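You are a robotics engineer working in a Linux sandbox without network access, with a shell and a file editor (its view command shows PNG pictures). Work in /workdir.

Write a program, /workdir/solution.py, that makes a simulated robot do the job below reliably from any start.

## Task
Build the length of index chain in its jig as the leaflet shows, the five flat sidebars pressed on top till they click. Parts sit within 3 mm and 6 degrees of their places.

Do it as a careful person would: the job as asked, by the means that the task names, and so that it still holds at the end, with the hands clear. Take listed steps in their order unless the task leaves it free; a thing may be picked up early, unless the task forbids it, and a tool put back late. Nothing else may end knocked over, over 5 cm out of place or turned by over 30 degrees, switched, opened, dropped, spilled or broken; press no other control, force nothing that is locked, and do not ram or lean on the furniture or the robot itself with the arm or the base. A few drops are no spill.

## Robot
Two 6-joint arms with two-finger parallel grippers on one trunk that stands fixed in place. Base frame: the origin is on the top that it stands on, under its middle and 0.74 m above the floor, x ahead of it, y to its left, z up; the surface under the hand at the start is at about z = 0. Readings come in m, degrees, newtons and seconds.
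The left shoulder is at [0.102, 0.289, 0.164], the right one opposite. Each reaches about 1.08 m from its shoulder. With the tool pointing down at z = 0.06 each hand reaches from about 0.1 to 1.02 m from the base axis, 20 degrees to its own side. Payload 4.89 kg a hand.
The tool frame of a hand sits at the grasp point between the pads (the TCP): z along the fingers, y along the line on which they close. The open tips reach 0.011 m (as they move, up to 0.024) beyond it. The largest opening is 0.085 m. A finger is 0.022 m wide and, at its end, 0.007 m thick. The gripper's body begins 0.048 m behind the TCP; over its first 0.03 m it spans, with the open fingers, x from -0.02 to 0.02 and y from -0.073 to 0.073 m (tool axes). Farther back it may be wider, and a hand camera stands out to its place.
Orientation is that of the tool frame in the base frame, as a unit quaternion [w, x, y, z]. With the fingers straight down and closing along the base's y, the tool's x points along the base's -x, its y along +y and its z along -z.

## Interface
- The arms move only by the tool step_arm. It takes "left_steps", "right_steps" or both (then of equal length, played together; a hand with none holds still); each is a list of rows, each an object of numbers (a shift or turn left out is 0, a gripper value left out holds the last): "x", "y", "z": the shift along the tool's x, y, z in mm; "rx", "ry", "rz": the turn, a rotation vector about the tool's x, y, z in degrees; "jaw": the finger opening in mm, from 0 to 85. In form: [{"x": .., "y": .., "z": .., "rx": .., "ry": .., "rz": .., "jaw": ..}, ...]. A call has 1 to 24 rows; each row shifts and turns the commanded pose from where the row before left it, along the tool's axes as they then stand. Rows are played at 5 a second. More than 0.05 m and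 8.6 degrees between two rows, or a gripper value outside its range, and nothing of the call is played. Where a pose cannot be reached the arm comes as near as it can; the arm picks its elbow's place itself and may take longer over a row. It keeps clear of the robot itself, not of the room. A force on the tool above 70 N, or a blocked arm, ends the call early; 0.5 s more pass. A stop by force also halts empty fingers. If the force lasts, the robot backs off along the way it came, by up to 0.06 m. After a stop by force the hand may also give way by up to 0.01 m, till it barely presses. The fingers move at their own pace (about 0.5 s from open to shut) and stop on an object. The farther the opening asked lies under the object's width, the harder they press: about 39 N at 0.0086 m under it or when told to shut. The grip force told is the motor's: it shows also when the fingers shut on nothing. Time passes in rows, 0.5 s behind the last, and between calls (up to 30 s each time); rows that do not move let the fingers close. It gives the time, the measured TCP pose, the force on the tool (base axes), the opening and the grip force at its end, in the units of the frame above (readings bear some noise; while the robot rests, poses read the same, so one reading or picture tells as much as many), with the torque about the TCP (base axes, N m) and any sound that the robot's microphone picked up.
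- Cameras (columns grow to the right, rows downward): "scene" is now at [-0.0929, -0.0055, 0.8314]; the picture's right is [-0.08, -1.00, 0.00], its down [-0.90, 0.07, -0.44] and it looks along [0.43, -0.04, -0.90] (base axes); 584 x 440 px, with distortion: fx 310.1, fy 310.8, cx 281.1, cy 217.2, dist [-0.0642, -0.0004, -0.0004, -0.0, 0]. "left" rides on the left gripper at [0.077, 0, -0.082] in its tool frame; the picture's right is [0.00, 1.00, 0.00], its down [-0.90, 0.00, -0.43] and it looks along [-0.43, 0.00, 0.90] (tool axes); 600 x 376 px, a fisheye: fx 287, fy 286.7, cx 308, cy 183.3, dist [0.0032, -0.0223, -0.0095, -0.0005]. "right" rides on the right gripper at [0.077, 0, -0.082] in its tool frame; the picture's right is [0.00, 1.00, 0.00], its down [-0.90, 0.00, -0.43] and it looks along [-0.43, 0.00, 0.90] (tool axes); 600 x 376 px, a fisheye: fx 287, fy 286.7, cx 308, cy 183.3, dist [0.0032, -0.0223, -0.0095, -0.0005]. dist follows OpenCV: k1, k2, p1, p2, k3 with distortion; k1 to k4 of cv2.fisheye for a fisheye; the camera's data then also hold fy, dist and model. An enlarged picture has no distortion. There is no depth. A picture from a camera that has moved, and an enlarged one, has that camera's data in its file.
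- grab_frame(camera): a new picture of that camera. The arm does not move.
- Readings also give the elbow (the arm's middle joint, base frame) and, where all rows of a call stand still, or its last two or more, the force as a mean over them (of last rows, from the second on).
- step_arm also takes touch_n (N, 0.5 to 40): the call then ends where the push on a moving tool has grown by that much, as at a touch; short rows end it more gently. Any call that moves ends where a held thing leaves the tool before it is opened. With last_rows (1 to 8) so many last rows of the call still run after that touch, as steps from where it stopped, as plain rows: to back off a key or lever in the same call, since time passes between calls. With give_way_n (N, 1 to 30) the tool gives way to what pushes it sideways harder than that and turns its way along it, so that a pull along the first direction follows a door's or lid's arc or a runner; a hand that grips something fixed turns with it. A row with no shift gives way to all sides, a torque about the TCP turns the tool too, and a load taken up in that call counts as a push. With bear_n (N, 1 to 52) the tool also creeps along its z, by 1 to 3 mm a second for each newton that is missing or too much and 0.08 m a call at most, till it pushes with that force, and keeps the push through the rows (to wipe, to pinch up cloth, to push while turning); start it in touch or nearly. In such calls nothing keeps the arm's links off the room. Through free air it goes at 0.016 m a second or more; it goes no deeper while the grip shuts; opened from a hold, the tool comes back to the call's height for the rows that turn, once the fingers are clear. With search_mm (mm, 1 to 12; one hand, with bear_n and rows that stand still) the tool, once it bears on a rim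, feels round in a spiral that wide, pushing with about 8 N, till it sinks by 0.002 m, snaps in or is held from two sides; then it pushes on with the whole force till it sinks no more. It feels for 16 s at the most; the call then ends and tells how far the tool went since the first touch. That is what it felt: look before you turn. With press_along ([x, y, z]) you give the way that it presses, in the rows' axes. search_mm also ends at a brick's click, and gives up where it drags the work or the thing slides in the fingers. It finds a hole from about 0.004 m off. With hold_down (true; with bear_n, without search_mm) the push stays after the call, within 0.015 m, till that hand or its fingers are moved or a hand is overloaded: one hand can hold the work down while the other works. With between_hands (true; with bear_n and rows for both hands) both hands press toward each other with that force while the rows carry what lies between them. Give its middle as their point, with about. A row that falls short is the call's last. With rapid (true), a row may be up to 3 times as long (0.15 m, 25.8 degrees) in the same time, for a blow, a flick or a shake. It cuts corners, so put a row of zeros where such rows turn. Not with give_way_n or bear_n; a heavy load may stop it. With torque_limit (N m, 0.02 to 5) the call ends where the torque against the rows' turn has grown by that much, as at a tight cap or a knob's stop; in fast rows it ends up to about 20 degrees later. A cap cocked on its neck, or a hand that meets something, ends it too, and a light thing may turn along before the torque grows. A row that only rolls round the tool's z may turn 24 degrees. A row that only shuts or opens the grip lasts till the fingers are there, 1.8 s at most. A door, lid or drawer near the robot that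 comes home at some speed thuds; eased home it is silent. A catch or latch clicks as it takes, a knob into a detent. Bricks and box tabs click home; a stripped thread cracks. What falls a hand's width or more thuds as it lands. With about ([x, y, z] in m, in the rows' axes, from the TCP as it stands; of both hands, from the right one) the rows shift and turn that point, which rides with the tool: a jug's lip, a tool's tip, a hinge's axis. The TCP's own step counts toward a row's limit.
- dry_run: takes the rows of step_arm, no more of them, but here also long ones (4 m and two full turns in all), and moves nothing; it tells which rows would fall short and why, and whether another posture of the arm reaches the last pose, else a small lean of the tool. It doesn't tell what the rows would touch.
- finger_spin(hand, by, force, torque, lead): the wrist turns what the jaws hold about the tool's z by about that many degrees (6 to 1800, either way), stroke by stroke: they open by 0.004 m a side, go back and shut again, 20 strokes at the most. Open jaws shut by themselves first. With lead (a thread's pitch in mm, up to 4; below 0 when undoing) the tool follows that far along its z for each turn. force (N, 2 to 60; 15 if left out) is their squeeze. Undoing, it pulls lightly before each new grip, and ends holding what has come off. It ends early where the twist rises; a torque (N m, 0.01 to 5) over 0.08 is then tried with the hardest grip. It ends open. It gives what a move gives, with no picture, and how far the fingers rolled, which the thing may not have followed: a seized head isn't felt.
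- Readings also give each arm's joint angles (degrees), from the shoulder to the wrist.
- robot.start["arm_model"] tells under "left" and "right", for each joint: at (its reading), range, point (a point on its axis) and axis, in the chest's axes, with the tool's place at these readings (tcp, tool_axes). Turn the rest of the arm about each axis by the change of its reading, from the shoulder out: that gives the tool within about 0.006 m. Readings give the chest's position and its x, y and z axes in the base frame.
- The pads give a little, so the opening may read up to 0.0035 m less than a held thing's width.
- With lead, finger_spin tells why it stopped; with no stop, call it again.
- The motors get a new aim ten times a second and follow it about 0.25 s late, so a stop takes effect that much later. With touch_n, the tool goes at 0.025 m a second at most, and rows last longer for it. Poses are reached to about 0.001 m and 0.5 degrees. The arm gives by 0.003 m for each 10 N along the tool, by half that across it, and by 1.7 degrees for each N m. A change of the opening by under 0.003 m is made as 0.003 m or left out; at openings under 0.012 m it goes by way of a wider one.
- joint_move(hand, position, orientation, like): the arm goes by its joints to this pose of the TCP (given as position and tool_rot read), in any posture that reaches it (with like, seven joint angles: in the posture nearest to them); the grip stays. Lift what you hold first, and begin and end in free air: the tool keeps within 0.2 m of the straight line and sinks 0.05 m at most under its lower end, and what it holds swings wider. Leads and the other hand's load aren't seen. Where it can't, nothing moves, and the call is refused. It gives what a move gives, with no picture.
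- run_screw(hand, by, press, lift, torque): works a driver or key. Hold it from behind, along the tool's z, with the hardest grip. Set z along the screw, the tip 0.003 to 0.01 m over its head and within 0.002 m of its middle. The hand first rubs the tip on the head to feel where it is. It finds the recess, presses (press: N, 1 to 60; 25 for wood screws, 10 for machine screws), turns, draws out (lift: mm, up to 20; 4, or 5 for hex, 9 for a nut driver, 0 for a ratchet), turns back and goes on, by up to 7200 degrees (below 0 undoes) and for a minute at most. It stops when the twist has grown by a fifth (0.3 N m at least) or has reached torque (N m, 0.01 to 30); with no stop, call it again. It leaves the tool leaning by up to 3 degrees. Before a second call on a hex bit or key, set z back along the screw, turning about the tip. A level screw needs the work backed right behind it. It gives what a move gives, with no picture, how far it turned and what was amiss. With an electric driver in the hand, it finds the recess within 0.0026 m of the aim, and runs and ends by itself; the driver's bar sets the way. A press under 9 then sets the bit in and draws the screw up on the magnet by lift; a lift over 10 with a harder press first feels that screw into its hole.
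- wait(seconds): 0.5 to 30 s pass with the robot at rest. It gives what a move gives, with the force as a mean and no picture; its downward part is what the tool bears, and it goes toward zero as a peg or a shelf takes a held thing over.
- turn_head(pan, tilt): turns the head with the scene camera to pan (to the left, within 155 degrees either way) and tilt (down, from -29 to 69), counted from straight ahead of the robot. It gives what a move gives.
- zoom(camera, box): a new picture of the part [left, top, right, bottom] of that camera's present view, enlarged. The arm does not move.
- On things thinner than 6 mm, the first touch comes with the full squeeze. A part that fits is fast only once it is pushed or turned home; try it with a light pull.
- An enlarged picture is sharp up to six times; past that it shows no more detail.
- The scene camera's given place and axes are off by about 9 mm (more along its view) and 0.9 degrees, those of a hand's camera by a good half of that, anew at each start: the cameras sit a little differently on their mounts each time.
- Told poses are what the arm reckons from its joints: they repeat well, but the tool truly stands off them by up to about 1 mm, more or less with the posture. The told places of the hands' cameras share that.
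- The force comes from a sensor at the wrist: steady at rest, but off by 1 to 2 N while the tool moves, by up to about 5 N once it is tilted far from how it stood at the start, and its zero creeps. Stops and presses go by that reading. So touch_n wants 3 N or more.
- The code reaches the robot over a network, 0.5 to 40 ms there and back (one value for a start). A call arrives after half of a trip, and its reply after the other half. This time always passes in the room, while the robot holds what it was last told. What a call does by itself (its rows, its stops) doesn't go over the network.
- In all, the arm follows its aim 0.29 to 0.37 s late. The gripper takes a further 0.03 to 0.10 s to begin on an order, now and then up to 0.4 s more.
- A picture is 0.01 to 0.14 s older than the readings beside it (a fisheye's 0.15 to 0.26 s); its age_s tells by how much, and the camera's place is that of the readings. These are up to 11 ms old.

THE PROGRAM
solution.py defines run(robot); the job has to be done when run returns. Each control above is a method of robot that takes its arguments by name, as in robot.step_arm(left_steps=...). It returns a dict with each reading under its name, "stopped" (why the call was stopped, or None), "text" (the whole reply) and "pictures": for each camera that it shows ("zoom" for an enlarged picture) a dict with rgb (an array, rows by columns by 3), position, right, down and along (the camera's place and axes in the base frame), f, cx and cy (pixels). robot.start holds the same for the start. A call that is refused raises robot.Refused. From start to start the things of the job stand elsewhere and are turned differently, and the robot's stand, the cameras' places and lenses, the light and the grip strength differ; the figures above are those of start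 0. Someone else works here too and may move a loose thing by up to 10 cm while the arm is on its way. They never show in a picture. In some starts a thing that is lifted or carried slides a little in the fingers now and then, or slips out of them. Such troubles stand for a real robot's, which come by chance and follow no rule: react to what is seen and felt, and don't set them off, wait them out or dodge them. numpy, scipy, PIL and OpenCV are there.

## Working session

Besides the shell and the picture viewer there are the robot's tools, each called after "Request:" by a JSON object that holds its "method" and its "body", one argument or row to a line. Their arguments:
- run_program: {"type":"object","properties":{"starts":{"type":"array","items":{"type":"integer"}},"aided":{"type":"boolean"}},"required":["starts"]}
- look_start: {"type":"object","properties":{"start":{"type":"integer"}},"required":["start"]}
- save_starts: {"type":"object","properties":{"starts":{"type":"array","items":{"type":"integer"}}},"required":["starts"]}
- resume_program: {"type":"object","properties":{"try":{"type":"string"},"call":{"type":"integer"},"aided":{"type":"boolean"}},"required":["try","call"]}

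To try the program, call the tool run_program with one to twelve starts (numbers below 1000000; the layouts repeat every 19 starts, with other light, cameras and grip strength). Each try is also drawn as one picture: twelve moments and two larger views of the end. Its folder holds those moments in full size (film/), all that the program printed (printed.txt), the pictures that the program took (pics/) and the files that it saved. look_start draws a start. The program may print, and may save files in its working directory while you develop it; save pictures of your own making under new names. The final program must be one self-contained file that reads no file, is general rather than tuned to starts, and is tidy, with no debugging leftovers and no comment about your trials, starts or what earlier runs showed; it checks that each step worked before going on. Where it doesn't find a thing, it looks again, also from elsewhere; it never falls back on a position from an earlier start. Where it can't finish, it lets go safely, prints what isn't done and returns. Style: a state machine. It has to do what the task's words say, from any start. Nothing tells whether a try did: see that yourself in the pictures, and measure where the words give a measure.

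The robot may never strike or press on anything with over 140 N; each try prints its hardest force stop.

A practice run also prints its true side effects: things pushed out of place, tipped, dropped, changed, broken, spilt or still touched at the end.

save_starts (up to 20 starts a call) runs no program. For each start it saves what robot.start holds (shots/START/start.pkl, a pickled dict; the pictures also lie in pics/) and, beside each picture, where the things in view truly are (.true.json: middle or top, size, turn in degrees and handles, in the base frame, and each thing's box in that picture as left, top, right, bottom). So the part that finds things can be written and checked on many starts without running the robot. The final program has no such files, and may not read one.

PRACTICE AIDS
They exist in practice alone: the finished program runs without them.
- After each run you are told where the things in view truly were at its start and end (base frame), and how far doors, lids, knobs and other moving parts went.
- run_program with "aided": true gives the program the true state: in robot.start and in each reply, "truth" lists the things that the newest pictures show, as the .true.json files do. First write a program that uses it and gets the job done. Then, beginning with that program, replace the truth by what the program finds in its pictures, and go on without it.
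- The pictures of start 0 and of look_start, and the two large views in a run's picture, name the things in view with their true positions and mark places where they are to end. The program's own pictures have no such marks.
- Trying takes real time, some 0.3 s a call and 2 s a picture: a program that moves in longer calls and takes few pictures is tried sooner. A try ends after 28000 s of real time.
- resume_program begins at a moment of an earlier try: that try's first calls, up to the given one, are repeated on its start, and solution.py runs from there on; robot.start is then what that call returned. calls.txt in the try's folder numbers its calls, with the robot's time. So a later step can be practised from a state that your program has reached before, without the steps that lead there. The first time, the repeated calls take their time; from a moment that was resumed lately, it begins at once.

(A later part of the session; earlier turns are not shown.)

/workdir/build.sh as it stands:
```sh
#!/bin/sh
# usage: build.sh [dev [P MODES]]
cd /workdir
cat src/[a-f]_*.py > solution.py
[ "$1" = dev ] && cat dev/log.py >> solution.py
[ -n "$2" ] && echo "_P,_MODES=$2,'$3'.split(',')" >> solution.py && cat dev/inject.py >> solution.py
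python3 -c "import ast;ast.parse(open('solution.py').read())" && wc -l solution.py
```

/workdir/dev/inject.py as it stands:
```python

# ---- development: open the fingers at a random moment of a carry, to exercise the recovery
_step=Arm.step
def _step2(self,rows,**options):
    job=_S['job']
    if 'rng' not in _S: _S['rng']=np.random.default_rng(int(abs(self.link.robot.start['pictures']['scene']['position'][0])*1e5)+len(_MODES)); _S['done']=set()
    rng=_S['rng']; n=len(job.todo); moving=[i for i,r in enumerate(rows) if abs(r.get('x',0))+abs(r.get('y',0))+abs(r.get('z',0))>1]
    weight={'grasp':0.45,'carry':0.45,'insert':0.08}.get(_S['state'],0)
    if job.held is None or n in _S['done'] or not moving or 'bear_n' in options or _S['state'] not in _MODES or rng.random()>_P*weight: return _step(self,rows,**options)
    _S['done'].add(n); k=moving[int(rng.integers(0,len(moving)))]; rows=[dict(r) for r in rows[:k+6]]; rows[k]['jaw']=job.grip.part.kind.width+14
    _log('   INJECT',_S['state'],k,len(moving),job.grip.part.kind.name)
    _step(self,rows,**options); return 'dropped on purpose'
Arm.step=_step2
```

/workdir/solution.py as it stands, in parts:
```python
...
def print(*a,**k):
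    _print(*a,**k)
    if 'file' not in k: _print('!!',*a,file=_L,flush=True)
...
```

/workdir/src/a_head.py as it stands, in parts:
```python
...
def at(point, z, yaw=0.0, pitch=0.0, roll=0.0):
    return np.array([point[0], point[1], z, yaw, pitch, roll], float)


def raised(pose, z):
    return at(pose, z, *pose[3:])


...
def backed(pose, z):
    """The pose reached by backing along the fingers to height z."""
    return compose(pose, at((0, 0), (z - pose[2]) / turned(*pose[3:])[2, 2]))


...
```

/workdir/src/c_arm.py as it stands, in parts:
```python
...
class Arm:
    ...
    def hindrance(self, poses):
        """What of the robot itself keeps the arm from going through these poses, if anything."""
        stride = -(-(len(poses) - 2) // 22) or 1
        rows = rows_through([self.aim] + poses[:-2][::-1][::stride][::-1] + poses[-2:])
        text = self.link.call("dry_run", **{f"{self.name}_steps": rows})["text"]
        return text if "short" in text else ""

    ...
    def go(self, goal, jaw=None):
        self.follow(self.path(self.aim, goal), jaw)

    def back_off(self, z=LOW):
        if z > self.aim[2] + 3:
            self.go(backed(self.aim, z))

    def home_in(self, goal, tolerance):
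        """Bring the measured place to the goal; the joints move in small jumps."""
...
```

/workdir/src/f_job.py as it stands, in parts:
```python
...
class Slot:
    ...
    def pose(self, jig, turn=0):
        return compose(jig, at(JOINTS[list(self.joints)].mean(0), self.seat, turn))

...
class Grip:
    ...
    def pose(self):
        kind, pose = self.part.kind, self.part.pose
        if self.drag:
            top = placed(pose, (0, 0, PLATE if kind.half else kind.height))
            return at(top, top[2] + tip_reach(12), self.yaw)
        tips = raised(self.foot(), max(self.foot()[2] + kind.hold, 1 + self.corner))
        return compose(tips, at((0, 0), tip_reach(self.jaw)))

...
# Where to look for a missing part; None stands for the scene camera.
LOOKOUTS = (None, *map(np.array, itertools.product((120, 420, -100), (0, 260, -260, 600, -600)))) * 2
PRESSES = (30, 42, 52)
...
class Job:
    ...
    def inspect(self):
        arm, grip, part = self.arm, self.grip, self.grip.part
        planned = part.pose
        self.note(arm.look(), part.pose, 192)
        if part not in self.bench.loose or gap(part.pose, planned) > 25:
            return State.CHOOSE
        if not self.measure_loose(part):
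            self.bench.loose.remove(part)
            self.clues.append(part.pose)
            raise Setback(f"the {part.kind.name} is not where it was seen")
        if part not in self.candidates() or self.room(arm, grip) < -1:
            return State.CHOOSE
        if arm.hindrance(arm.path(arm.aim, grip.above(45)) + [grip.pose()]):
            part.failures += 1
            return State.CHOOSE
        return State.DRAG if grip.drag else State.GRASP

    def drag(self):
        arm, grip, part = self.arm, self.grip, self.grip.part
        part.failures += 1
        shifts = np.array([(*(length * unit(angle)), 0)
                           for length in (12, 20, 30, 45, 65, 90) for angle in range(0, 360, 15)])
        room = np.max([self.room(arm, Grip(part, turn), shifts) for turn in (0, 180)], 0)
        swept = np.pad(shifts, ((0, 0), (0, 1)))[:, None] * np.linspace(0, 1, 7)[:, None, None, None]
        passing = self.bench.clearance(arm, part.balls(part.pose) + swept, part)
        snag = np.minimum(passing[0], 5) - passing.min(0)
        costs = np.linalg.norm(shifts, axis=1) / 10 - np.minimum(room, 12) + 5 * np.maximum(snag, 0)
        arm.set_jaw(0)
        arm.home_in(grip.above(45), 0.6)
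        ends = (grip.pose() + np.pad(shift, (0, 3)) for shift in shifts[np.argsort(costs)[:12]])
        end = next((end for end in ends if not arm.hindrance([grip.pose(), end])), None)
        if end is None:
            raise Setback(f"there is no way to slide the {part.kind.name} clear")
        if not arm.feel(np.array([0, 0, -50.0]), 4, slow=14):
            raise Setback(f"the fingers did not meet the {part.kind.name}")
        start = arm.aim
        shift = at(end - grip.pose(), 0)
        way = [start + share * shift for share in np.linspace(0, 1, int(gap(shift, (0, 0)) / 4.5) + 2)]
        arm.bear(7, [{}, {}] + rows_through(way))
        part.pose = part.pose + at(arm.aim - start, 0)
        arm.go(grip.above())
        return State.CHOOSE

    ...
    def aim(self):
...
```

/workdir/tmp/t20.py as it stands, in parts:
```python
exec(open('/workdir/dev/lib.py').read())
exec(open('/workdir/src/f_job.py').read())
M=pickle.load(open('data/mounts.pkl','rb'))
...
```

```bash
cd /workdir && cat > dev/sub.py <<'EOF'
def sub(path, old, new):
    s=open(path).read()
    assert s.count(old)==1,(path,old,s.count(old))
    open(path,'w').write(s.replace(old,new))
A,B,C,D,E,F=[f'/workdir/src/{n}' for n in ('a_head.py','b_view.py','c_arm.py','d_find.py','e_bench.py','f_job.py')]
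EOF
python3 - <<'EOF'
exec(open('/workdir/dev/sub.py').read())
sub(C,'''        if z > self.aim[2] + 3:
            self.go(backed(self.aim, z))
''','''        """Draw the hand up along its fingers, or straight up if the arm does not reach that way."""
        if z > self.aim[2] + 3:
            goal = backed(self.aim, z)
            self.go(raised(self.aim, z) if self.hindrance([goal]) else goal)
''')
sub(F,'''        arm, grip, part = self.arm, self.grip, self.grip.part
        part.failures += 1
        shifts =''','''        arm, grip, part = self.arm, self.grip, self.grip.part
        top, above = grip.pose(), grip.above(45)
        part.pose = at(part.pose, 0, part.pose[3])      # it is to end flat on the table
        part.failures += 1
        shifts =''')
sub(F,'''        arm.home_in(grip.above(45), 0.6)
        ends = (grip.pose() + np.pad(shift, (0, 3)) for shift in shifts[np.argsort(costs)[:12]])
        end = next((end for end in ends if not arm.hindrance([grip.pose(), end])), None)
        if end is None:
''','''        arm.home_in(above, 0.6)
        best = (at(shift, 0) for shift in shifts[np.argsort(costs)[:12]])
        shift = next((shift for shift in best if not arm.hindrance([top, top + shift])), None)
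        if shift is None:
''')
sub(F,'''        shift = at(end - grip.pose(), 0)
''','')
sub(F,'(0, 260, -260, 600, -600)','(600, -600, 260, -260, 0)')
EOF
./build.sh && awk 'length>120{print FILENAME": "FNR}' solution.py && python3 - <<'EOF'
import ast,re,collections
src=open('/workdir/solution.py').read(); t=ast.parse(src)
names=collections.Counter(re.findall(r'[A-Za-z_][A-Za-z_0-9]*',src))
defs=set()
for n in ast.walk(t):
    if isinstance(n,(ast.FunctionDef,ast.ClassDef)): defs.add(n.name)
    if isinstance(n,ast.Name) and isinstance(n.ctx,ast.Store): defs.add(n.id)
    if isinstance(n,ast.Attribute) and isinstance(n.ctx,ast.Store): defs.add(n.attr)
    if isinstance(n,ast.alias): defs.add((n.asname or n.name).split('.')[0])
    if isinstance(n,ast.arg): defs.add(n.arg)
print('used once:',sorted(d for d in defs if names[d]==1))
for f in ast.walk(t):
    if isinstance(f,ast.FunctionDef):
        st={n.id for n in ast.walk(f) if isinstance(n,ast.Name) and isinstance(n.ctx,ast.Store)}|{a.arg for a in f.args.args}
        ld={n.id for n in ast.walk(f) if isinstance(n,ast.Name) and isinstance(n.ctx,ast.Load)}
        if st-ld-{'_','self'}: print(f.name,st-ld-{'_','self'})
EOF
```

```text
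1567 solution.py
used once: ['carry', 'choose', 'inspect', 'recover', 'retire', 'survey', 'trace', 'verify']
```

Request:
{"method": "run_program", "body": {
  "starts": [38,39,40,41,42,43,44,45,46,47,48,56]
}}

```text
start 38: the program ran to its end; ended at 680 s after 529 calls; force stops 0; side effects: none; picture: runs/023_start38/film.png
truly, at the start (base frame, m): pin link middle [0.518, 0.361, 0.022], turned 5.0 degrees; bushed sidebar middle [0.332, 0.269, 0.014], turned 116.0 degrees; chain roller middle [0.148, 0.292, 0.009], turned 134.0 degrees; chain roller middle [0.473, 0.433, 0.009], turned -155.0 degrees; bushed sidebar middle [0.466, 0.023, 0.014], turned -10.0 degrees; chain roller middle [0.434, 0.268, 0.009], turned 88.0 degrees; chain roller middle [0.197, 0.061, 0.009], turned 153.0 degrees; bushed sidebar middle [0.158, -0.189, 0.014], turned 83.0 degrees; chain roller middle [0.446, 0.154, 0.009], turned -82.0 degrees; chain roller middle [0.523, 0.241, 0.009], turned 73.0 degrees; inner sidebar middle [0.165, -0.354, 0.016], turned -96.0 degrees; inner sidebar middle [0.225, -0.36, 0.016], turned -96.0 degrees; inner sidebar middle [0.284, -0.366, 0.016], turned -96.0 degrees; outer sidebar middle [0.344, -0.372, 0.016], turned -96.0 degrees; outer sidebar middle [0.404, -0.378, 0.016], turned -96.0 degrees; chain leaflet middle [0.647, -0.017, 0.133], turned -91.0 degrees
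truly, at the end (base frame, m): pin link middle [0.341, -0.083, 0.034], turned 90.0 degrees; bushed sidebar middle [0.34, -0.147, 0.031], turned 90.0 degrees; chain roller middle [0.34, -0.115, 0.031], turned 143.0 degrees; chain roller middle [0.34, -0.178, 0.031], turned -126.0 degrees; bushed sidebar middle [0.34, 0.107, 0.031], turned 90.0 degrees; chain roller middle [0.34, 0.012, 0.031], turned 119.0 degrees; chain roller middle [0.34, 0.139, 0.031], turned 157.0 degrees; bushed sidebar middle [0.34, -0.02, 0.031], turned 90.0 degrees; chain roller middle [0.34, 0.076, 0.031], turned -30.0 degrees; chain roller middle [0.34, -0.052, 0.031], turned 113.0 degrees; inner sidebar middle [0.34, -0.02, 0.043], turned -90.0 degrees; inner sidebar middle [0.34, -0.147, 0.043], turned -90.0 degrees; inner sidebar middle [0.34, 0.107, 0.043], turned -90.0 degrees; outer sidebar middle [0.34, 0.044, 0.048], turned 90.0 degrees; outer sidebar middle [0.341, -0.083, 0.048], turned 90.0 degrees; sidebar rest middle [0.285, -0.367, 0.007], turned -96.0 degrees
The chain is built.

start 39: the program ran to its end; ended at 3181 s after 1698 calls; force stops 0; side effects: none; picture: runs/023_start39/film.png
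truly, at the start (base frame, m): pin link middle [0.408, 0.374, 0.022], turned -148.0 degrees; bushed sidebar middle [0.084, 0.012, 0.014], turned -101.0 degrees; chain roller middle [0.274, 0.235, 0.009], turned -166.0 degrees; chain roller middle [0.173, 0.253, 0.009], turned 3.0 degrees; bushed sidebar middle [0.451, -0.08, 0.014], turned -104.0 degrees; chain roller middle [0.416, 0.068, 0.009], turned -57.0 degrees; chain roller middle [0.425, 0.188, 0.009], turned 84.0 degrees; bushed sidebar middle [0.22, 0.01, 0.014], turned -139.0 degrees; chain roller middle [0.551, 0.248, 0.009], turned 12.0 degrees; chain roller middle [0.322, 0.327, 0.009], turned -175.0 degrees; inner sidebar middle [0.354, -0.425, 0.016], turned -106.0 degrees; inner sidebar middle [0.411, -0.441, 0.016], turned -106.0 degrees; inner sidebar middle [0.469, -0.458, 0.016], turned -106.0 degrees; outer sidebar middle [0.526, -0.475, 0.016], turned -106.0 degrees; outer sidebar middle [0.584, -0.492, 0.016], turned -106.0 degrees; chain leaflet middle [0.682, -0.069, 0.133], turned -78.0 degrees
truly, at the end (base frame, m): pin link middle [0.34, -0.184, 0.034], turned 90.0 degrees; bushed sidebar middle [0.084, 0.012, 0.014], turned -101.0 degrees; chain roller middle [0.274, 0.235, 0.009], turned -166.0 degrees; chain roller middle [0.173, 0.253, 0.009], turned 3.0 degrees; bushed sidebar middle [0.34, -0.247, 0.031], turned -90.0 degrees; chain roller middle [0.416, 0.068, 0.009], turned -57.0 degrees; chain roller middle [0.425, 0.188, 0.009], turned 84.0 degrees; bushed sidebar middle [0.34, 0.007, 0.031], turned -90.0 degrees; chain roller middle [0.551, 0.248, 0.009], turned 12.0 degrees; chain roller middle [0.322, 0.327, 0.009], turned -175.0 degrees; inner sidebar middle [0.354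, -0.425, 0.016], turned -106.0 degrees; inner sidebar middle [0.411, -0.441, 0.016], turned -106.0 degrees; inner sidebar middle [0.469, -0.458, 0.016], turned -106.0 degrees; outer sidebar middle [0.526, -0.475, 0.016], turned -106.0 degrees; outer sidebar middle [0.584, -0.492, 0.016], turned -106.0 degrees; sidebar rest middle [0.469, -0.458, 0.007], turned -106.0 degrees
CARRY: stopped in row 9 (left hand): the held thing left the tool; the commanded pose is now the measured one
GRASP: the right arm fell short
GRASP: the right arm fell short
GRASP: the right arm fell short
GRASP: the right arm fell short
GRASP: the right arm fell short
GRASP: the right arm fell short
GRASP: the fingers shut to 0 mm, not on the toppled bushed sidebar
INSPECT: the toppled bushed sidebar is not where it was seen
GRASP: the right arm fell short
GRASP: the right arm fell short
GRASP: the right arm fell short
GRASP: the right arm fell short
GRASP: the right arm fell short
GRASP: the right arm fell short
GRASP: the right arm fell short
GRASP: the right arm fell short
GRASP: the right arm fell short
GRASP: the right arm fell short
No bushed sidebar is to be found within reach
Not done: the bushed sidebar on joints (2, 3)
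Not done: the roller on joints (0,)
Not done: the roller on joints (1,)
Not done: the roller on joints (2,)
Not done: the roller on joints (3,)
Not done: the roller on joints (4,)
Not done: the roller on joints (5,)
Not done: the inner sidebar on joints (0, 1)
Not done: the inner sidebar on joints (4, 5)
Not done: the inner sidebar on joints (2, 3)
Not done: the outer sidebar on joints (1, 2)
Not done: the outer sidebar on joints (3, 4)

start 40: the program ran to its end; ended at 937 s after 617 calls; force stops 0; side effects: none; picture: runs/023_start40/film.png
truly, at the start (base frame, m): pin link middle [0.077, 0.249, 0.022], turned -176.0 degrees; bushed sidebar middle [0.433, 0.341, 0.014], turned -177.0 degrees; chain roller middle [0.179, 0.186, 0.009], turned 120.0 degrees; chain roller middle [0.45, 0.123, 0.009], turned 6.0 degrees; bushed sidebar middle [0.502, 0.022, 0.014], turned 93.0 degrees; chain roller middle [0.283, 0.224, 0.009], turned -106.0 degrees; chain roller middle [0.298, 0.301, 0.009], turned -165.0 degrees; bushed sidebar middle [0.135, 0.034, 0.014], turned 93.0 degrees; chain roller middle [0.141, -0.146, 0.009], turned -83.0 degrees; chain roller middle [0.462, -0.099, 0.009], turned -3.0 degrees; inner sidebar middle [0.302, -0.395, 0.016], turned -95.0 degrees; inner sidebar middle [0.362, -0.4, 0.016], turned -95.0 degrees; inner sidebar middle [0.422, -0.406, 0.016], turned -95.0 degrees; outer sidebar middle [0.482, -0.411, 0.016], turned -95.0 degrees; outer sidebar middle [0.542, -0.416, 0.016], turned -95.0 degrees; parts bin middle [0.674, 0.4, 0.038], turned -87.0 degrees
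truly, at the end (base frame, m): pin link middle [0.29, -0.183, 0.034], turned -90.0 degrees; bushed sidebar middle [0.29, -0.247, 0.031], turned -90.0 degrees; chain roller middle [0.29, -0.216, 0.031], turned 149.0 degrees; chain roller middle [0.291, -0.152, 0.031], turned 55.0 degrees; bushed sidebar middle [0.291, -0.12, 0.031], turned 90.0 degrees; chain roller middle [0.291, -0.025, 0.031], turned -76.0 degrees; chain roller middle [0.29, -0.279, 0.031], turned 113.0 degrees; bushed sidebar middle [0.29, 0.007, 0.031], turned 90.0 degrees; chain roller middle [0.29, 0.038, 0.031], turned -33.0 degrees; chain roller middle [0.291, -0.088, 0.031], turned 68.0 degrees; inner sidebar middle [0.29, 0.007, 0.043], turned -90.0 degrees; inner sidebar middle [0.29, -0.247, 0.043], turned 90.0 degrees; inner sidebar middle [0.291, -0.12, 0.043], turned 90.0 degrees; outer sidebar middle [0.291, -0.057, 0.048], turned 90.0 degrees; outer sidebar middle [0.291, -0.183, 0.048], turned 90.0 degrees; sidebar rest middle [0.423, -0.406, 0.007], turned -95.0 degrees
CARRY: stopped in row 7 (right hand): the held thing left the tool; the commanded pose is now the measured one
GRASP: a finger came down on something beside the bushed sidebar
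CARRY: stopped in row 4 (left hand): the held thing left the tool; the commanded pose is now the measured one
GRASP: stopped in row 4 (left hand): the held thing left the tool; the commanded pose is now the measured one
INSERT: stopped in row 4 (right hand): the held thing left the tool; the commanded pose is now the measured one
The chain is built.

start 41: the program ran to its end; ended at 657 s after 454 calls; force stops 0; side effects: none; picture: runs/023_start41/film.png
truly, at the start (base frame, m): pin link middle [0.37, 0.036, 0.022], turned 75.0 degrees; bushed sidebar middle [0.118, 0.012, 0.014], turned 47.0 degrees; chain roller middle [0.417, 0.372, 0.009], turned 78.0 degrees; chain roller middle [0.297, 0.236, 0.009], turned 156.0 degrees; bushed sidebar middle [0.168, -0.152, 0.014], turned 87.0 degrees; chain roller middle [-0.002, 0.126, 0.009], turned -20.0 degrees; chain roller middle [0.374, 0.266, 0.009], turned 112.0 degrees; bushed sidebar middle [0.401, -0.191, 0.014], turned -53.0 degrees; chain roller middle [0.473, 0.238, 0.009], turned 122.0 degrees; chain roller middle [0.425, 0.168, 0.009], turned -66.0 degrees; inner sidebar middle [0.274, -0.411, 0.016], turned -93.0 degrees; inner sidebar middle [0.334, -0.414, 0.016], turned -93.0 degrees; inner sidebar middle [0.394, -0.417, 0.016], turned -93.0 degrees; outer sidebar middle [0.453, -0.421, 0.016], turned -93.0 degrees; outer sidebar middle [0.513, -0.424, 0.016], turned -93.0 degrees; parts bin middle [0.674, 0.32, 0.038], turned -94.0 degrees
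truly, at the end (base frame, m): pin link middle [0.291, -0.133, 0.034], turned 90.0 degrees; bushed sidebar middle [0.291, -0.07, 0.031], turned 90.0 degrees; chain roller middle [0.29, -0.229, 0.031], turned -32.0 degrees; chain roller middle [0.29, 0.025, 0.031], turned 98.0 degrees; bushed sidebar middle [0.29, 0.057, 0.031], turned 90.0 degrees; chain roller middle [0.291, -0.101, 0.031], turned -30.0 degrees; chain roller middle [0.291, -0.038, 0.031], turned 22.0 degrees; bushed sidebar middle [0.29, -0.197, 0.031], turned -90.0 degrees; chain roller middle [0.29, -0.165, 0.031], turned 8.0 degrees; chain roller middle [0.29, 0.089, 0.031], turned -135.0 degrees; inner sidebar middle [0.29, 0.057, 0.043], turned -90.0 degrees; inner sidebar middle [0.29, -0.197, 0.043], turned -90.0 degrees; inner sidebar middle [0.291, -0.07, 0.043], turned -90.0 degrees; outer sidebar middle [0.291, -0.133, 0.048], turned 90.0 degrees; outer sidebar middle [0.291, -0.006, 0.048], turned 90.0 degrees; sidebar rest middle [0.394, -0.417, 0.007], turned -93.0 degrees
The chain is built.

start 42: the program ran to its end; ended at 704 s after 517 calls; force stops 0; side effects: none; picture: runs/023_start42/film.png
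truly, at the start (base frame, m): pin link middle [0.307, 0.354, 0.022], turned 111.0 degrees; bushed sidebar middle [0.444, -0.224, 0.014], turned 168.0 degrees; chain roller middle [0.21, 0.144, 0.009], turned -157.0 degrees; chain roller middle [0.468, 0.222, 0.009], turned -156.0 degrees; bushed sidebar middle [0.408, -0.124, 0.014], turned 172.0 degrees; chain roller middle [0.107, 0.179, 0.009], turned -148.0 degrees; chain roller middle [0.205, 0.313, 0.009], turned 66.0 degrees; bushed sidebar middle [0.196, -0.305, 0.014], turned -129.0 degrees; chain roller middle [0.194, 0.222, 0.009], turned 17.0 degrees; chain roller middle [0.361, 0.176, 0.009], turned 49.0 degrees; inner sidebar middle [0.328, -0.38, 0.016], turned -81.0 degrees; inner sidebar middle [0.387, -0.371, 0.016], turned -81.0 degrees; inner sidebar middle [0.446, -0.362, 0.016], turned -81.0 degrees; outer sidebar middle [0.506, -0.353, 0.016], turned -81.0 degrees; outer sidebar middle [0.565, -0.344, 0.016], turned -81.0 degrees; chain leaflet middle [0.625, -0.06, 0.133], turned -93.0 degrees
truly, at the end (base frame, m): pin link middle [0.29, -0.133, 0.034], turned 90.0 degrees; bushed sidebar middle [0.29, 0.057, 0.031], turned 90.0 degrees; chain roller middle [0.29, 0.025, 0.031], turned 141.0 degrees; chain roller middle [0.29, -0.038, 0.031], turned 114.0 degrees; bushed sidebar middle [0.29, -0.07, 0.031], turned 90.0 degrees; chain roller middle [0.291, -0.102, 0.031], turned -138.0 degrees; chain roller middle [0.29, -0.229, 0.031], turned 96.0 degrees; bushed sidebar middle [0.29, -0.197, 0.031], turned -90.0 degrees; chain roller middle [0.291, -0.166, 0.031], turned 46.0 degrees; chain roller middle [0.291, 0.089, 0.031], turned -22.0 degrees; inner sidebar middle [0.29,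 0.057, 0.043], turned 90.0 degrees; inner sidebar middle [0.29, -0.197, 0.043], turned 90.0 degrees; inner sidebar middle [0.29, -0.07, 0.043], turned 90.0 degrees; outer sidebar middle [0.29, -0.006, 0.048], turned 90.0 degrees; outer sidebar middle [0.29, -0.133, 0.048], turned -90.0 degrees; sidebar rest middle [0.447, -0.362, 0.007], turned -81.0 degrees
GRASP: the fingers shut to 0 mm, not on the bushed sidebar
INSPECT: the bushed sidebar is not where it was seen
The chain is built.

start 43: the program ran to its end; ended at 714 s after 485 calls; force stops 0; side effects: none; picture: runs/023_start43/film.png
truly, at the start (base frame, m): pin link middle [0.469, 0.162, 0.022], turned 32.0 degrees; bushed sidebar middle [0.441, -0.009, 0.014], turned 180.0 degrees; chain roller middle [0.134, 0.262, 0.009], turned -160.0 degrees; chain roller middle [0.327, 0.367, 0.009], turned -127.0 degrees; bushed sidebar middle [0.492, -0.102, 0.014], turned 65.0 degrees; chain roller middle [0.241, -0.033, 0.009], turned -15.0 degrees; chain roller middle [0.227, 0.074, 0.009], turned 69.0 degrees; bushed sidebar middle [0.488, -0.265, 0.014], turned -28.0 degrees; chain roller middle [0.309, 0.268, 0.009], turned -68.0 degrees; chain roller middle [0.094, 0.12, 0.009], turned -58.0 degrees; inner sidebar middle [0.359, -0.508, 0.016], turned -65.0 degrees; inner sidebar middle [0.414, -0.483, 0.016], turned -65.0 degrees; inner sidebar middle [0.468, -0.457, 0.016], turned -65.0 degrees; outer sidebar middle [0.522, -0.432, 0.016], turned -65.0 degrees; outer sidebar middle [0.577, -0.407, 0.016], turned -65.0 degrees; chain leaflet middle [0.667, -0.049, 0.133], turned -91.0 degrees
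truly, at the end (base frame, m): pin link middle [0.341, -0.183, 0.034], turned -90.0 degrees; bushed sidebar middle [0.34, -0.247, 0.031], turned 89.0 degrees; chain roller middle [0.339, -0.279, 0.031], turned -151.0 degrees; chain roller middle [0.341, -0.215, 0.031], turned 131.0 degrees; bushed sidebar middle [0.341, -0.12, 0.031], turned 90.0 degrees; chain roller middle [0.34, 0.039, 0.031], turned -45.0 degrees; chain roller middle [0.341, -0.025, 0.031], turned 18.0 degrees; bushed sidebar middle [0.34, 0.007, 0.031], turned -89.0 degrees; chain roller middle [0.341, -0.151, 0.031], turned -158.0 degrees; chain roller middle [0.341, -0.089, 0.031], turned -82.0 degrees; inner sidebar middle [0.34, 0.007, 0.043], turned 91.0 degrees; inner sidebar middle [0.34, -0.247, 0.043], turned 89.0 degrees; inner sidebar middle [0.341, -0.12, 0.043], turned 90.0 degrees; outer sidebar middle [0.341, -0.056, 0.048], turned 90.0 degrees; outer sidebar middle [0.341, -0.183, 0.048], turned 90.0 degrees; sidebar rest middle [0.468, -0.458, 0.007], turned -65.0 degrees
CARRY: stopped in row 9 (left hand): the held thing left the tool; the commanded pose is now the measured one
The chain is built.

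start 44: the program ran to its end; ended at 643 s after 470 calls; force stops 0; side effects: none; picture: runs/023_start44/film.png
truly, at the start (base frame, m): pin link middle [0.13, 0.022, 0.022], turned 16.0 degrees; bushed sidebar middle [0.307, 0.337, 0.014], turned 89.0 degrees; chain roller middle [0.412, 0.196, 0.009], turned -135.0 degrees; chain roller middle [0.24, 0.45, 0.009], turned -33.0 degrees; bushed sidebar middle [0.481, 0.005, 0.014], turned 99.0 degrees; chain roller middle [0.463, 0.405, 0.009], turned -97.0 degrees; chain roller middle [0.299, 0.225, 0.009], turned -12.0 degrees; bushed sidebar middle [0.429, -0.113, 0.014], turned -93.0 degrees; chain roller middle [0.217, 0.363, 0.009], turned 58.0 degrees; chain roller middle [0.224, 0.126, 0.009], turned -110.0 degrees; inner sidebar middle [0.409, -0.296, 0.016], turned -111.0 degrees; inner sidebar middle [0.465, -0.318, 0.016], turned -111.0 degrees; inner sidebar middle [0.521, -0.339, 0.016], turned -111.0 degrees; outer sidebar middle [0.577, -0.361, 0.016], turned -111.0 degrees; outer sidebar middle [0.633, -0.383, 0.016], turned -111.0 degrees; parts bin middle [0.724, 0.5, 0.038], turned -87.0 degrees
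truly, at the end (base frame, m): pin link middle [0.341, -0.083, 0.034], turned -90.0 degrees; bushed sidebar middle [0.34, -0.147, 0.031], turned -90.0 degrees; chain roller middle [0.34, 0.076, 0.031], turned 156.0 degrees; chain roller middle [0.34, -0.179, 0.031], turned -3.0 degrees; bushed sidebar middle [0.34, 0.107, 0.031], turned 91.0 degrees; chain roller middle [0.341, -0.051, 0.031], turned 150.0 degrees; chain roller middle [0.341, 0.012, 0.031], turned -82.0 degrees; bushed sidebar middle [0.341, -0.02, 0.031], turned -90.0 degrees; chain roller middle [0.341, -0.115, 0.031], turned 88.0 degrees; chain roller middle [0.34, 0.139, 0.031], turned -162.0 degrees; inner sidebar middle [0.34, 0.107, 0.043], turned -89.0 degrees; inner sidebar middle [0.34, -0.147, 0.043], turned -90.0 degrees; inner sidebar middle [0.341, -0.02, 0.043], turned -90.0 degrees; outer sidebar middle [0.341, -0.083, 0.048], turned -90.0 degrees; outer sidebar middle [0.341, 0.044, 0.048], turned -90.0 degrees; sidebar rest middle [0.521, -0.339, 0.007], turned -111.0 degrees
The chain is built.

start 45: the program ran to its end; ended at 1403 s after 872 calls; force stops 0; side effects: none; picture: runs/023_start45/film.png
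truly, at the start (base frame, m): pin link middle [0.193, 0.088, 0.022], turned 137.0 degrees; bushed sidebar middle [0.468, -0.004, 0.014], turned -7.0 degrees; chain roller middle [0.221, 0.38, 0.009], turned 150.0 degrees; chain roller middle [0.387, 0.236, 0.009], turned -120.0 degrees; bushed sidebar middle [0.31, 0.289, 0.014], turned -96.0 degrees; chain roller middle [0.247, 0.261, 0.009], turned 152.0 degrees; chain roller middle [0.428, 0.376, 0.009], turned 83.0 degrees; bushed sidebar middle [0.51, -0.117, 0.014], turned -101.0 degrees; chain roller middle [0.177, 0.213, 0.009], turned -117.0 degrees; chain roller middle [0.304, 0.383, 0.009], turned 110.0 degrees; inner sidebar middle [0.34, -0.412, 0.016], turned -67.0 degrees; inner sidebar middle [0.395, -0.389, 0.016], turned -67.0 degrees; inner sidebar middle [0.45, -0.365, 0.016], turned -67.0 degrees; outer sidebar middle [0.505, -0.342, 0.016], turned -67.0 degrees; outer sidebar middle [0.56, -0.318, 0.016], turned -67.0 degrees; chain leaflet middle [0.655, -0.031, 0.133], turned -92.0 degrees
truly, at the end (base frame, m): pin link middle [0.341, -0.084, 0.034], turned 90.0 degrees; bushed sidebar middle [0.34, 0.107, 0.031], turned -90.0 degrees; chain roller middle [0.34, -0.179, 0.031], turned -180.0 degrees; chain roller middle [0.34, 0.139, 0.031], turned 150.0 degrees; bushed sidebar middle [0.34, -0.02, 0.031], turned 91.0 degrees; chain roller middle [0.341, -0.051, 0.031], turned -146.0 degrees; chain roller middle [0.34, 0.075, 0.031], turned -22.0 degrees; bushed sidebar middle [0.34, -0.147, 0.031], turned -90.0 degrees; chain roller middle [0.34, 0.012, 0.031], turned -107.0 degrees; chain roller middle [0.34, -0.116, 0.031], turned 138.0 degrees; inner sidebar middle [0.34, 0.107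, 0.043], turned 90.0 degrees; inner sidebar middle [0.34, -0.147, 0.043], turned 90.0 degrees; inner sidebar middle [0.34, -0.02, 0.043], turned 91.0 degrees; outer sidebar middle [0.34, 0.044, 0.048], turned 90.0 degrees; outer sidebar middle [0.571, -0.245, 0.015], turned 2.0 degrees; sidebar rest middle [0.441, -0.352, 0.007], turned -68.0 degrees
CARRY: stopped in row 5 (right hand): the held thing left the tool; the commanded pose is now the measured one
CARRY: stopped in row 18 (right hand): the held thing left the tool; the commanded pose is now the measured one
GRASP: the fingers shut to 0 mm, not on the toppled outer sidebar
GRASP: the fingers shut to 0 mm, not on the toppled outer sidebar
GRASP: the fingers shut to 0 mm, not on the toppled outer sidebar
RECOVER: stopped in row 2 (right hand): the held thing left the tool; the commanded pose is now the measured one
No outer sidebar is to be found within reach
Not done: the outer sidebar on joints (3, 4)

start 46: the program ran to its end; ended at 821 s after 575 calls; force stops 0; side effects: none; picture: runs/023_start46/film.png
truly, at the start (base frame, m): pin link middle [0.528, 0.264, 0.022], turned -145.0 degrees; bushed sidebar middle [0.494, -0.061, 0.014], turned 48.0 degrees; chain roller middle [0.368, 0.342, 0.009], turned 174.0 degrees; chain roller middle [0.361, 0.243, 0.009], turned -23.0 degrees; bushed sidebar middle [0.467, -0.281, 0.014], turned -103.0 degrees; chain roller middle [0.216, 0.016, 0.009], turned -87.0 degrees; chain roller middle [0.036, 0.135, 0.009], turned -177.0 degrees; bushed sidebar middle [0.403, -0.161, 0.014], turned 80.0 degrees; chain roller middle [0.422, 0.043, 0.009], turned -90.0 degrees; chain roller middle [0.103, 0.044, 0.009], turned -131.0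 degrees; inner sidebar middle [0.201, -0.444, 0.016], turned -94.0 degrees; inner sidebar middle [0.261, -0.448, 0.016], turned -94.0 degrees; inner sidebar middle [0.321, -0.453, 0.016], turned -94.0 degrees; outer sidebar middle [0.38, -0.457, 0.016], turned -94.0 degrees; outer sidebar middle [0.44, -0.462, 0.016], turned -94.0 degrees; parts bin middle [0.724, 0.4, 0.038], turned -87.0 degrees
truly, at the end (base frame, m): pin link middle [0.341, -0.184, 0.034], turned 90.0 degrees; bushed sidebar middle [0.34, -0.247, 0.031], turned -91.0 degrees; chain roller middle [0.34, -0.279, 0.031], turned 57.0 degrees; chain roller middle [0.341, -0.215, 0.031], turned -109.0 degrees; bushed sidebar middle [0.34, 0.007, 0.031], turned -90.0 degrees; chain roller middle [0.34, 0.039, 0.031], turned -109.0 degrees; chain roller middle [0.34, -0.152, 0.031], turned 153.0 degrees; bushed sidebar middle [0.341, -0.121, 0.031], turned 90.0 degrees; chain roller middle [0.34, -0.025, 0.031], turned -139.0 degrees; chain roller middle [0.341, -0.089, 0.031], turned -162.0 degrees; inner sidebar middle [0.341, -0.121, 0.043], turned 90.0 degrees; inner sidebar middle [0.34, 0.007, 0.043], turned -90.0 degrees; inner sidebar middle [0.34, -0.247, 0.043], turned -90.0 degrees; outer sidebar middle [0.341, -0.057, 0.048], turned 90.0 degrees; outer sidebar middle [0.341, -0.184, 0.048], turned 90.0 degrees; sidebar rest middle [0.321, -0.454, 0.007], turned -94.0 degrees
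GRASP: stopped in row 4 (left hand): the held thing left the tool; the commanded pose is now the measured one
GRASP: stopped in row 4 (left hand): the held thing left the tool; the commanded pose is now the measured one
GRASP: the left arm fell short
The chain is built.

start 47: the program ran to its end; ended at 667 s after 466 calls; force stops 0; side effects: none; picture: runs/023_start47/film.png
truly, at the start (base frame, m): pin link middle [0.528, 0.222, 0.022], turned 74.0 degrees; bushed sidebar middle [0.432, 0.086, 0.014], turned -67.0 degrees; chain roller middle [0.266, 0.138, 0.009], turned -88.0 degrees; chain roller middle [0.161, 0.267, 0.009], turned -88.0 degrees; bushed sidebar middle [0.178, -0.13, 0.014], turned -82.0 degrees; chain roller middle [0.213, 0.03, 0.009], turned 74.0 degrees; chain roller middle [0.326, 0.408, 0.009], turned -35.0 degrees; bushed sidebar middle [0.467, -0.238, 0.014], turned 93.0 degrees; chain roller middle [0.343, 0.176, 0.009], turned -77.0 degrees; chain roller middle [0.327, 0.299, 0.009], turned 103.0 degrees; inner sidebar middle [0.395, -0.433, 0.016], turned -95.0 degrees; inner sidebar middle [0.455, -0.438, 0.016], turned -95.0 degrees; inner sidebar middle [0.514, -0.443, 0.016], turned -95.0 degrees; outer sidebar middle [0.574, -0.448, 0.016], turned -95.0 degrees; outer sidebar middle [0.634, -0.453, 0.016], turned -95.0 degrees; chain leaflet middle [0.659, -0.089, 0.133], turned -79.0 degrees
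truly, at the end (base frame, m): pin link middle [0.341, -0.183, 0.034], turned -90.0 degrees; bushed sidebar middle [0.341, -0.12, 0.031], turned -90.0 degrees; chain roller middle [0.341, -0.088, 0.031], turned -137.0 degrees; chain roller middle [0.34, -0.279, 0.031], turned -78.0 degrees; bushed sidebar middle [0.34, 0.007, 0.031], turned -90.0 degrees; chain roller middle [0.34, 0.039, 0.031], turned 25.0 degrees; chain roller middle [0.34, -0.215, 0.031], turned -155.0 degrees; bushed sidebar middle [0.34, -0.247, 0.031], turned 90.0 degrees; chain roller middle [0.341, -0.025, 0.031], turned 144.0 degrees; chain roller middle [0.34, -0.152, 0.031], turned 13.0 degrees; inner sidebar middle [0.34, 0.007, 0.043], turned 90.0 degrees; inner sidebar middle [0.34, -0.247, 0.043], turned 90.0 degrees; inner sidebar middle [0.341, -0.12, 0.043], turned 90.0 degrees; outer sidebar middle [0.341, -0.183, 0.048], turned 90.0 degrees; outer sidebar middle [0.341, -0.056, 0.048], turned 90.0 degrees; sidebar rest middle [0.514, -0.443, 0.007], turned -95.0 degrees
The chain is built.

start 48: the program ran to its end; ended at 716 s after 493 calls; force stops 0; side effects: none; picture: runs/023_start48/film.png
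truly, at the start (base frame, m): pin link middle [0.161, 0.232, 0.022], turned 86.0 degrees; bushed sidebar middle [0.497, 0.008, 0.014], turned -76.0 degrees; chain roller middle [0.353, 0.405, 0.009], turned -16.0 degrees; chain roller middle [0.465, 0.294, 0.009], turned -24.0 degrees; bushed sidebar middle [0.212, 0.086, 0.014], turned -114.0 degrees; chain roller middle [0.343, 0.274, 0.009], turned 170.0 degrees; chain roller middle [0.208, 0.394, 0.009], turned 127.0 degrees; bushed sidebar middle [0.145, -0.063, 0.014], turned 56.0 degrees; chain roller middle [0.469, 0.204, 0.009], turned -157.0 degrees; chain roller middle [0.429, 0.405, 0.009], turned 114.0 degrees; inner sidebar middle [0.229, -0.31, 0.016], turned -107.0 degrees; inner sidebar middle [0.287, -0.328, 0.016], turned -107.0 degrees; inner sidebar middle [0.344, -0.346, 0.016], turned -107.0 degrees; outer sidebar middle [0.401, -0.363, 0.016], turned -107.0 degrees; outer sidebar middle [0.459, -0.381, 0.016], turned -107.0 degrees; chain leaflet middle [0.688, 0.014, 0.133], turned -77.0 degrees
truly, at the end (base frame, m): pin link middle [0.34, -0.084, 0.034], turned 90.0 degrees; bushed sidebar middle [0.34, -0.021, 0.031], turned -90.0 degrees; chain roller middle [0.34, -0.052, 0.031], turned 14.0 degrees; chain roller middle [0.34, 0.011, 0.031], turned 6.0 degrees; bushed sidebar middle [0.34, -0.147, 0.031], turned -90.0 degrees; chain roller middle [0.34, 0.139, 0.031], turned -161.0 degrees; chain roller middle [0.339, -0.179, 0.031], turned 97.0 degrees; bushed sidebar middle [0.34, 0.107, 0.031], turned 90.0 degrees; chain roller middle [0.34, 0.075, 0.031], turned -106.0 degrees; chain roller middle [0.34, -0.116, 0.031], turned 143.0 degrees; inner sidebar middle [0.34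, -0.021, 0.043], turned -90.0 degrees; inner sidebar middle [0.34, 0.107, 0.043], turned -90.0 degrees; inner sidebar middle [0.34, -0.147, 0.043], turned -90.0 degrees; outer sidebar middle [0.34, -0.084, 0.048], turned -90.0 degrees; outer sidebar middle [0.34, 0.043, 0.048], turned -90.0 degrees; parts bin middle [0.724, 0.37, 0.038], turned -94.0 degrees
GRASP: stopped in row 4 (right hand): the held thing left the tool; the commanded pose is now the measured one
The chain is built.

start 56: the program ran to its end; ended at 983 s after 684 calls; force stops 0; side effects: none; picture: runs/023_start56/film.png
truly, at the start (base frame, m): pin link middle [0.044, 0.63, 0.022], turned -75.0 degrees; bushed sidebar middle [-0.038, 0.306, 0.014], turned -125.0 degrees; chain roller middle [0.056, 0.283, 0.009], turned 52.0 degrees; chain roller middle [0.174, 0.636, 0.009], turned -1.0 degrees; bushed sidebar middle [0.116, -0.023, 0.014], turned 143.0 degrees; chain roller middle [0.14, 0.155, 0.009], turned 176.0 degrees; chain roller middle [0.317, 0.489, 0.009], turned -2.0 degrees; bushed sidebar middle [0.349, -0.052, 0.014], turned -1.0 degrees; chain roller middle [0.352, 0.323, 0.009], turned 91.0 degrees; chain roller middle [0.349, 0.414, 0.009], turned 43.0 degrees; inner sidebar middle [0.08, -0.203, 0.016], turned -78.0 degrees; inner sidebar middle [0.139, -0.191, 0.016], turned -78.0 degrees; inner sidebar middle [0.198, -0.178, 0.016], turned -78.0 degrees; outer sidebar middle [0.256, -0.166, 0.016], turned -78.0 degrees; outer sidebar middle [0.315, -0.153, 0.016], turned -78.0 degrees; chain leaflet middle [0.576, 0.117, 0.133], turned -93.0 degrees
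truly, at the end (base frame, m): pin link middle [0.241, 0.117, 0.034], turned 90.0 degrees; bushed sidebar middle [0.241, 0.18, 0.031], turned 90.0 degrees; chain roller middle [0.24, 0.275, 0.031], turned 63.0 degrees; chain roller middle [0.239, 0.021, 0.031], turned 169.0 degrees; bushed sidebar middle [0.24, 0.053, 0.031], turned 89.0 degrees; chain roller middle [0.241, 0.211, 0.031], turned -154.0 degrees; chain roller middle [0.241, 0.084, 0.031], turned -133.0 degrees; bushed sidebar middle [0.24, 0.307, 0.031], turned 90.0 degrees; chain roller middle [0.239, 0.339, 0.031], turned 117.0 degrees; chain roller middle [0.241, 0.148, 0.031], turned 73.0 degrees; inner sidebar middle [0.24, 0.053, 0.043], turned -91.0 degrees; inner sidebar middle [0.24, 0.307, 0.043], turned -90.0 degrees; inner sidebar middle [0.241, 0.18, 0.043], turned -90.0 degrees; outer sidebar middle [0.241, 0.117, 0.048], turned -90.0 degrees; outer sidebar middle [0.241, 0.244, 0.048], turned -90.0 degrees
GRASP: the fingers shut to 0 mm, not on the bushed sidebar
GRASP: stopped in row 4 (left hand): the held thing left the tool; the commanded pose is now the measured one
CARRY: stopped in row 13 (right hand): the held thing left the tool; the commanded pose is now the measured one
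CARRY: stopped in row 14 (right hand): the held thing left the tool; the commanded pose is now the measured one
CARRY: stopped in row 5 (right hand): the held thing left the tool; the commanded pose is now the measured one
The chain is built.
```

View /workdir/runs/023_start45/film.png

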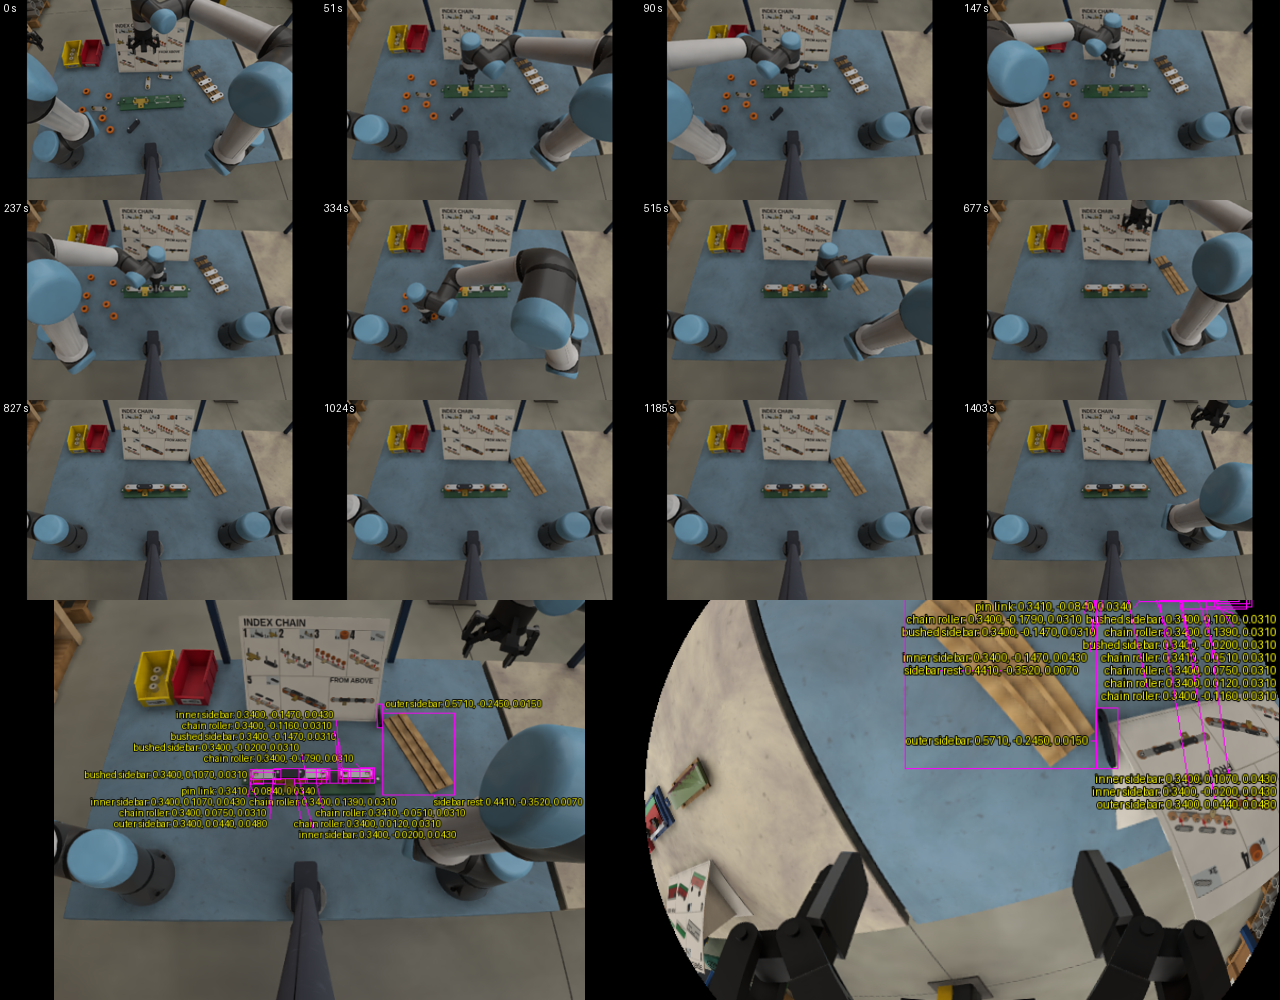

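```bash
cd /workdir && mkdir -p old/v4 && cp src/* solution.py old/v4/ && ls runs/023_start39 && head -5 runs/023_start39/calls.txt | cut -c1-300; grep -n -i "short\|reach" runs/023_start39/calls.txt | head -20 | cut -c1-300
```

```text
calls.txt
film
film.png
pics
printed.txt
solution.py
1 0.0 s dry_run
2 1.2 s step_arm
3 1.3 s dry_run
4 2.5 s step_arm
5 2.5 s dry_run
```

```bash
cd /workdir && ./build.sh dev
```

```text
1637 solution.py
```

Request:
{"method": "run_program", "body": {
  "starts": [39,45],
  "aided": true
}}

```text
start 39: the program ran to its end; ended at 1228 s after 854 calls; force stops 0; side effects: none; picture: runs/024_start39/film.png
truly, at the start (base frame, m): pin link middle [0.408, 0.374, 0.022], turned -148.0 degrees; bushed sidebar middle [0.084, 0.012, 0.014], turned -101.0 degrees; chain roller middle [0.274, 0.235, 0.009], turned -166.0 degrees; chain roller middle [0.173, 0.253, 0.009], turned 3.0 degrees; bushed sidebar middle [0.451, -0.08, 0.014], turned -104.0 degrees; chain roller middle [0.416, 0.068, 0.009], turned -57.0 degrees; chain roller middle [0.425, 0.188, 0.009], turned 84.0 degrees; bushed sidebar middle [0.22, 0.01, 0.014], turned -139.0 degrees; chain roller middle [0.551, 0.248, 0.009], turned 12.0 degrees; chain roller middle [0.322, 0.327, 0.009], turned -175.0 degrees; inner sidebar middle [0.354, -0.425, 0.016], turned -106.0 degrees; inner sidebar middle [0.411, -0.441, 0.016], turned -106.0 degrees; inner sidebar middle [0.469, -0.458, 0.016], turned -106.0 degrees; outer sidebar middle [0.526, -0.475, 0.016], turned -106.0 degrees; outer sidebar middle [0.584, -0.492, 0.016], turned -106.0 degrees; chain leaflet middle [0.682, -0.069, 0.133], turned -78.0 degrees
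truly, at the end (base frame, m): pin link middle [0.34, -0.184, 0.034], turned 90.0 degrees; bushed sidebar middle [0.34, -0.12, 0.031], turned -90.0 degrees; chain roller middle [0.341, -0.025, 0.031], turned 125.0 degrees; chain roller middle [0.34, -0.279, 0.031], turned 42.0 degrees; bushed sidebar middle [0.34, -0.247, 0.031], turned -90.0 degrees; chain roller middle [0.34, 0.038, 0.031], turned -127.0 degrees; chain roller middle [0.34, -0.088, 0.031], turned 15.0 degrees; bushed sidebar middle [0.34, 0.007, 0.031], turned -90.0 degrees; chain roller middle [0.34, -0.152, 0.031], turned -77.0 degrees; chain roller middle [0.34, -0.216, 0.031], turned 100.0 degrees; inner sidebar middle [0.34, 0.007, 0.043], turned 90.0 degrees; inner sidebar middle [0.34, -0.247, 0.043], turned 90.0 degrees; inner sidebar middle [0.34, -0.12, 0.043], turned 90.0 degrees; outer sidebar middle [0.34, -0.183, 0.048], turned 90.0 degrees; outer sidebar middle [0.341, -0.056, 0.048], turned 90.0 degrees; sidebar rest middle [0.469, -0.458, 0.007], turned -106.0 degrees
GRASP: stopped in row 4 (left hand): the held thing left the tool; the commanded pose is now the measured one
GRASP: the fingers shut to 0 mm, not on the toppled bushed sidebar
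INSPECT: the toppled bushed sidebar is not where it was seen
INSPECT: the bushed sidebar is not where it was seen
The chain is built.

start 45: the program ran to its end; ended at 690 s after 541 calls; force stops 0; side effects: none; picture: runs/024_start45/film.png
truly, at the start (base frame, m): pin link middle [0.193, 0.088, 0.022], turned 137.0 degrees; bushed sidebar middle [0.468, -0.004, 0.014], turned -7.0 degrees; chain roller middle [0.221, 0.38, 0.009], turned 150.0 degrees; chain roller middle [0.387, 0.236, 0.009], turned -120.0 degrees; bushed sidebar middle [0.31, 0.289, 0.014], turned -96.0 degrees; chain roller middle [0.247, 0.261, 0.009], turned 152.0 degrees; chain roller middle [0.428, 0.376, 0.009], turned 83.0 degrees; bushed sidebar middle [0.51, -0.117, 0.014], turned -101.0 degrees; chain roller middle [0.177, 0.213, 0.009], turned -117.0 degrees; chain roller middle [0.304, 0.383, 0.009], turned 110.0 degrees; inner sidebar middle [0.34, -0.412, 0.016], turned -67.0 degrees; inner sidebar middle [0.395, -0.389, 0.016], turned -67.0 degrees; inner sidebar middle [0.45, -0.365, 0.016], turned -67.0 degrees; outer sidebar middle [0.505, -0.342, 0.016], turned -67.0 degrees; outer sidebar middle [0.56, -0.318, 0.016], turned -67.0 degrees; chain leaflet middle [0.655, -0.031, 0.133], turned -92.0 degrees
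truly, at the end (base frame, m): pin link middle [0.341, -0.084, 0.034], turned 90.0 degrees; bushed sidebar middle [0.34, 0.107, 0.031], turned -89.0 degrees; chain roller middle [0.34, -0.179, 0.031], turned 179.0 degrees; chain roller middle [0.34, 0.139, 0.031], turned 151.0 degrees; bushed sidebar middle [0.341, -0.02, 0.031], turned 90.0 degrees; chain roller middle [0.341, -0.051, 0.031], turned 175.0 degrees; chain roller middle [0.341, 0.075, 0.031], turned -10.0 degrees; bushed sidebar middle [0.341, -0.147, 0.031], turned -91.0 degrees; chain roller middle [0.341, 0.012, 0.031], turned -89.0 degrees; chain roller middle [0.341, -0.116, 0.031], turned 138.0 degrees; inner sidebar middle [0.34, 0.107, 0.043], turned 91.0 degrees; inner sidebar middle [0.341, -0.02, 0.043], turned 90.0 degrees; inner sidebar middle [0.341, -0.147, 0.043], turned 89.0 degrees; outer sidebar middle [0.341, -0.084, 0.048], turned 90.0 degrees; outer sidebar middle [0.341, 0.044, 0.048], turned 90.0 degrees; sidebar rest middle [0.45, -0.365, 0.007], turned -67.0 degrees
CARRY: stopped in row 8 (left hand): the held thing left the tool; the commanded pose is now the measured one
The chain is built.
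```

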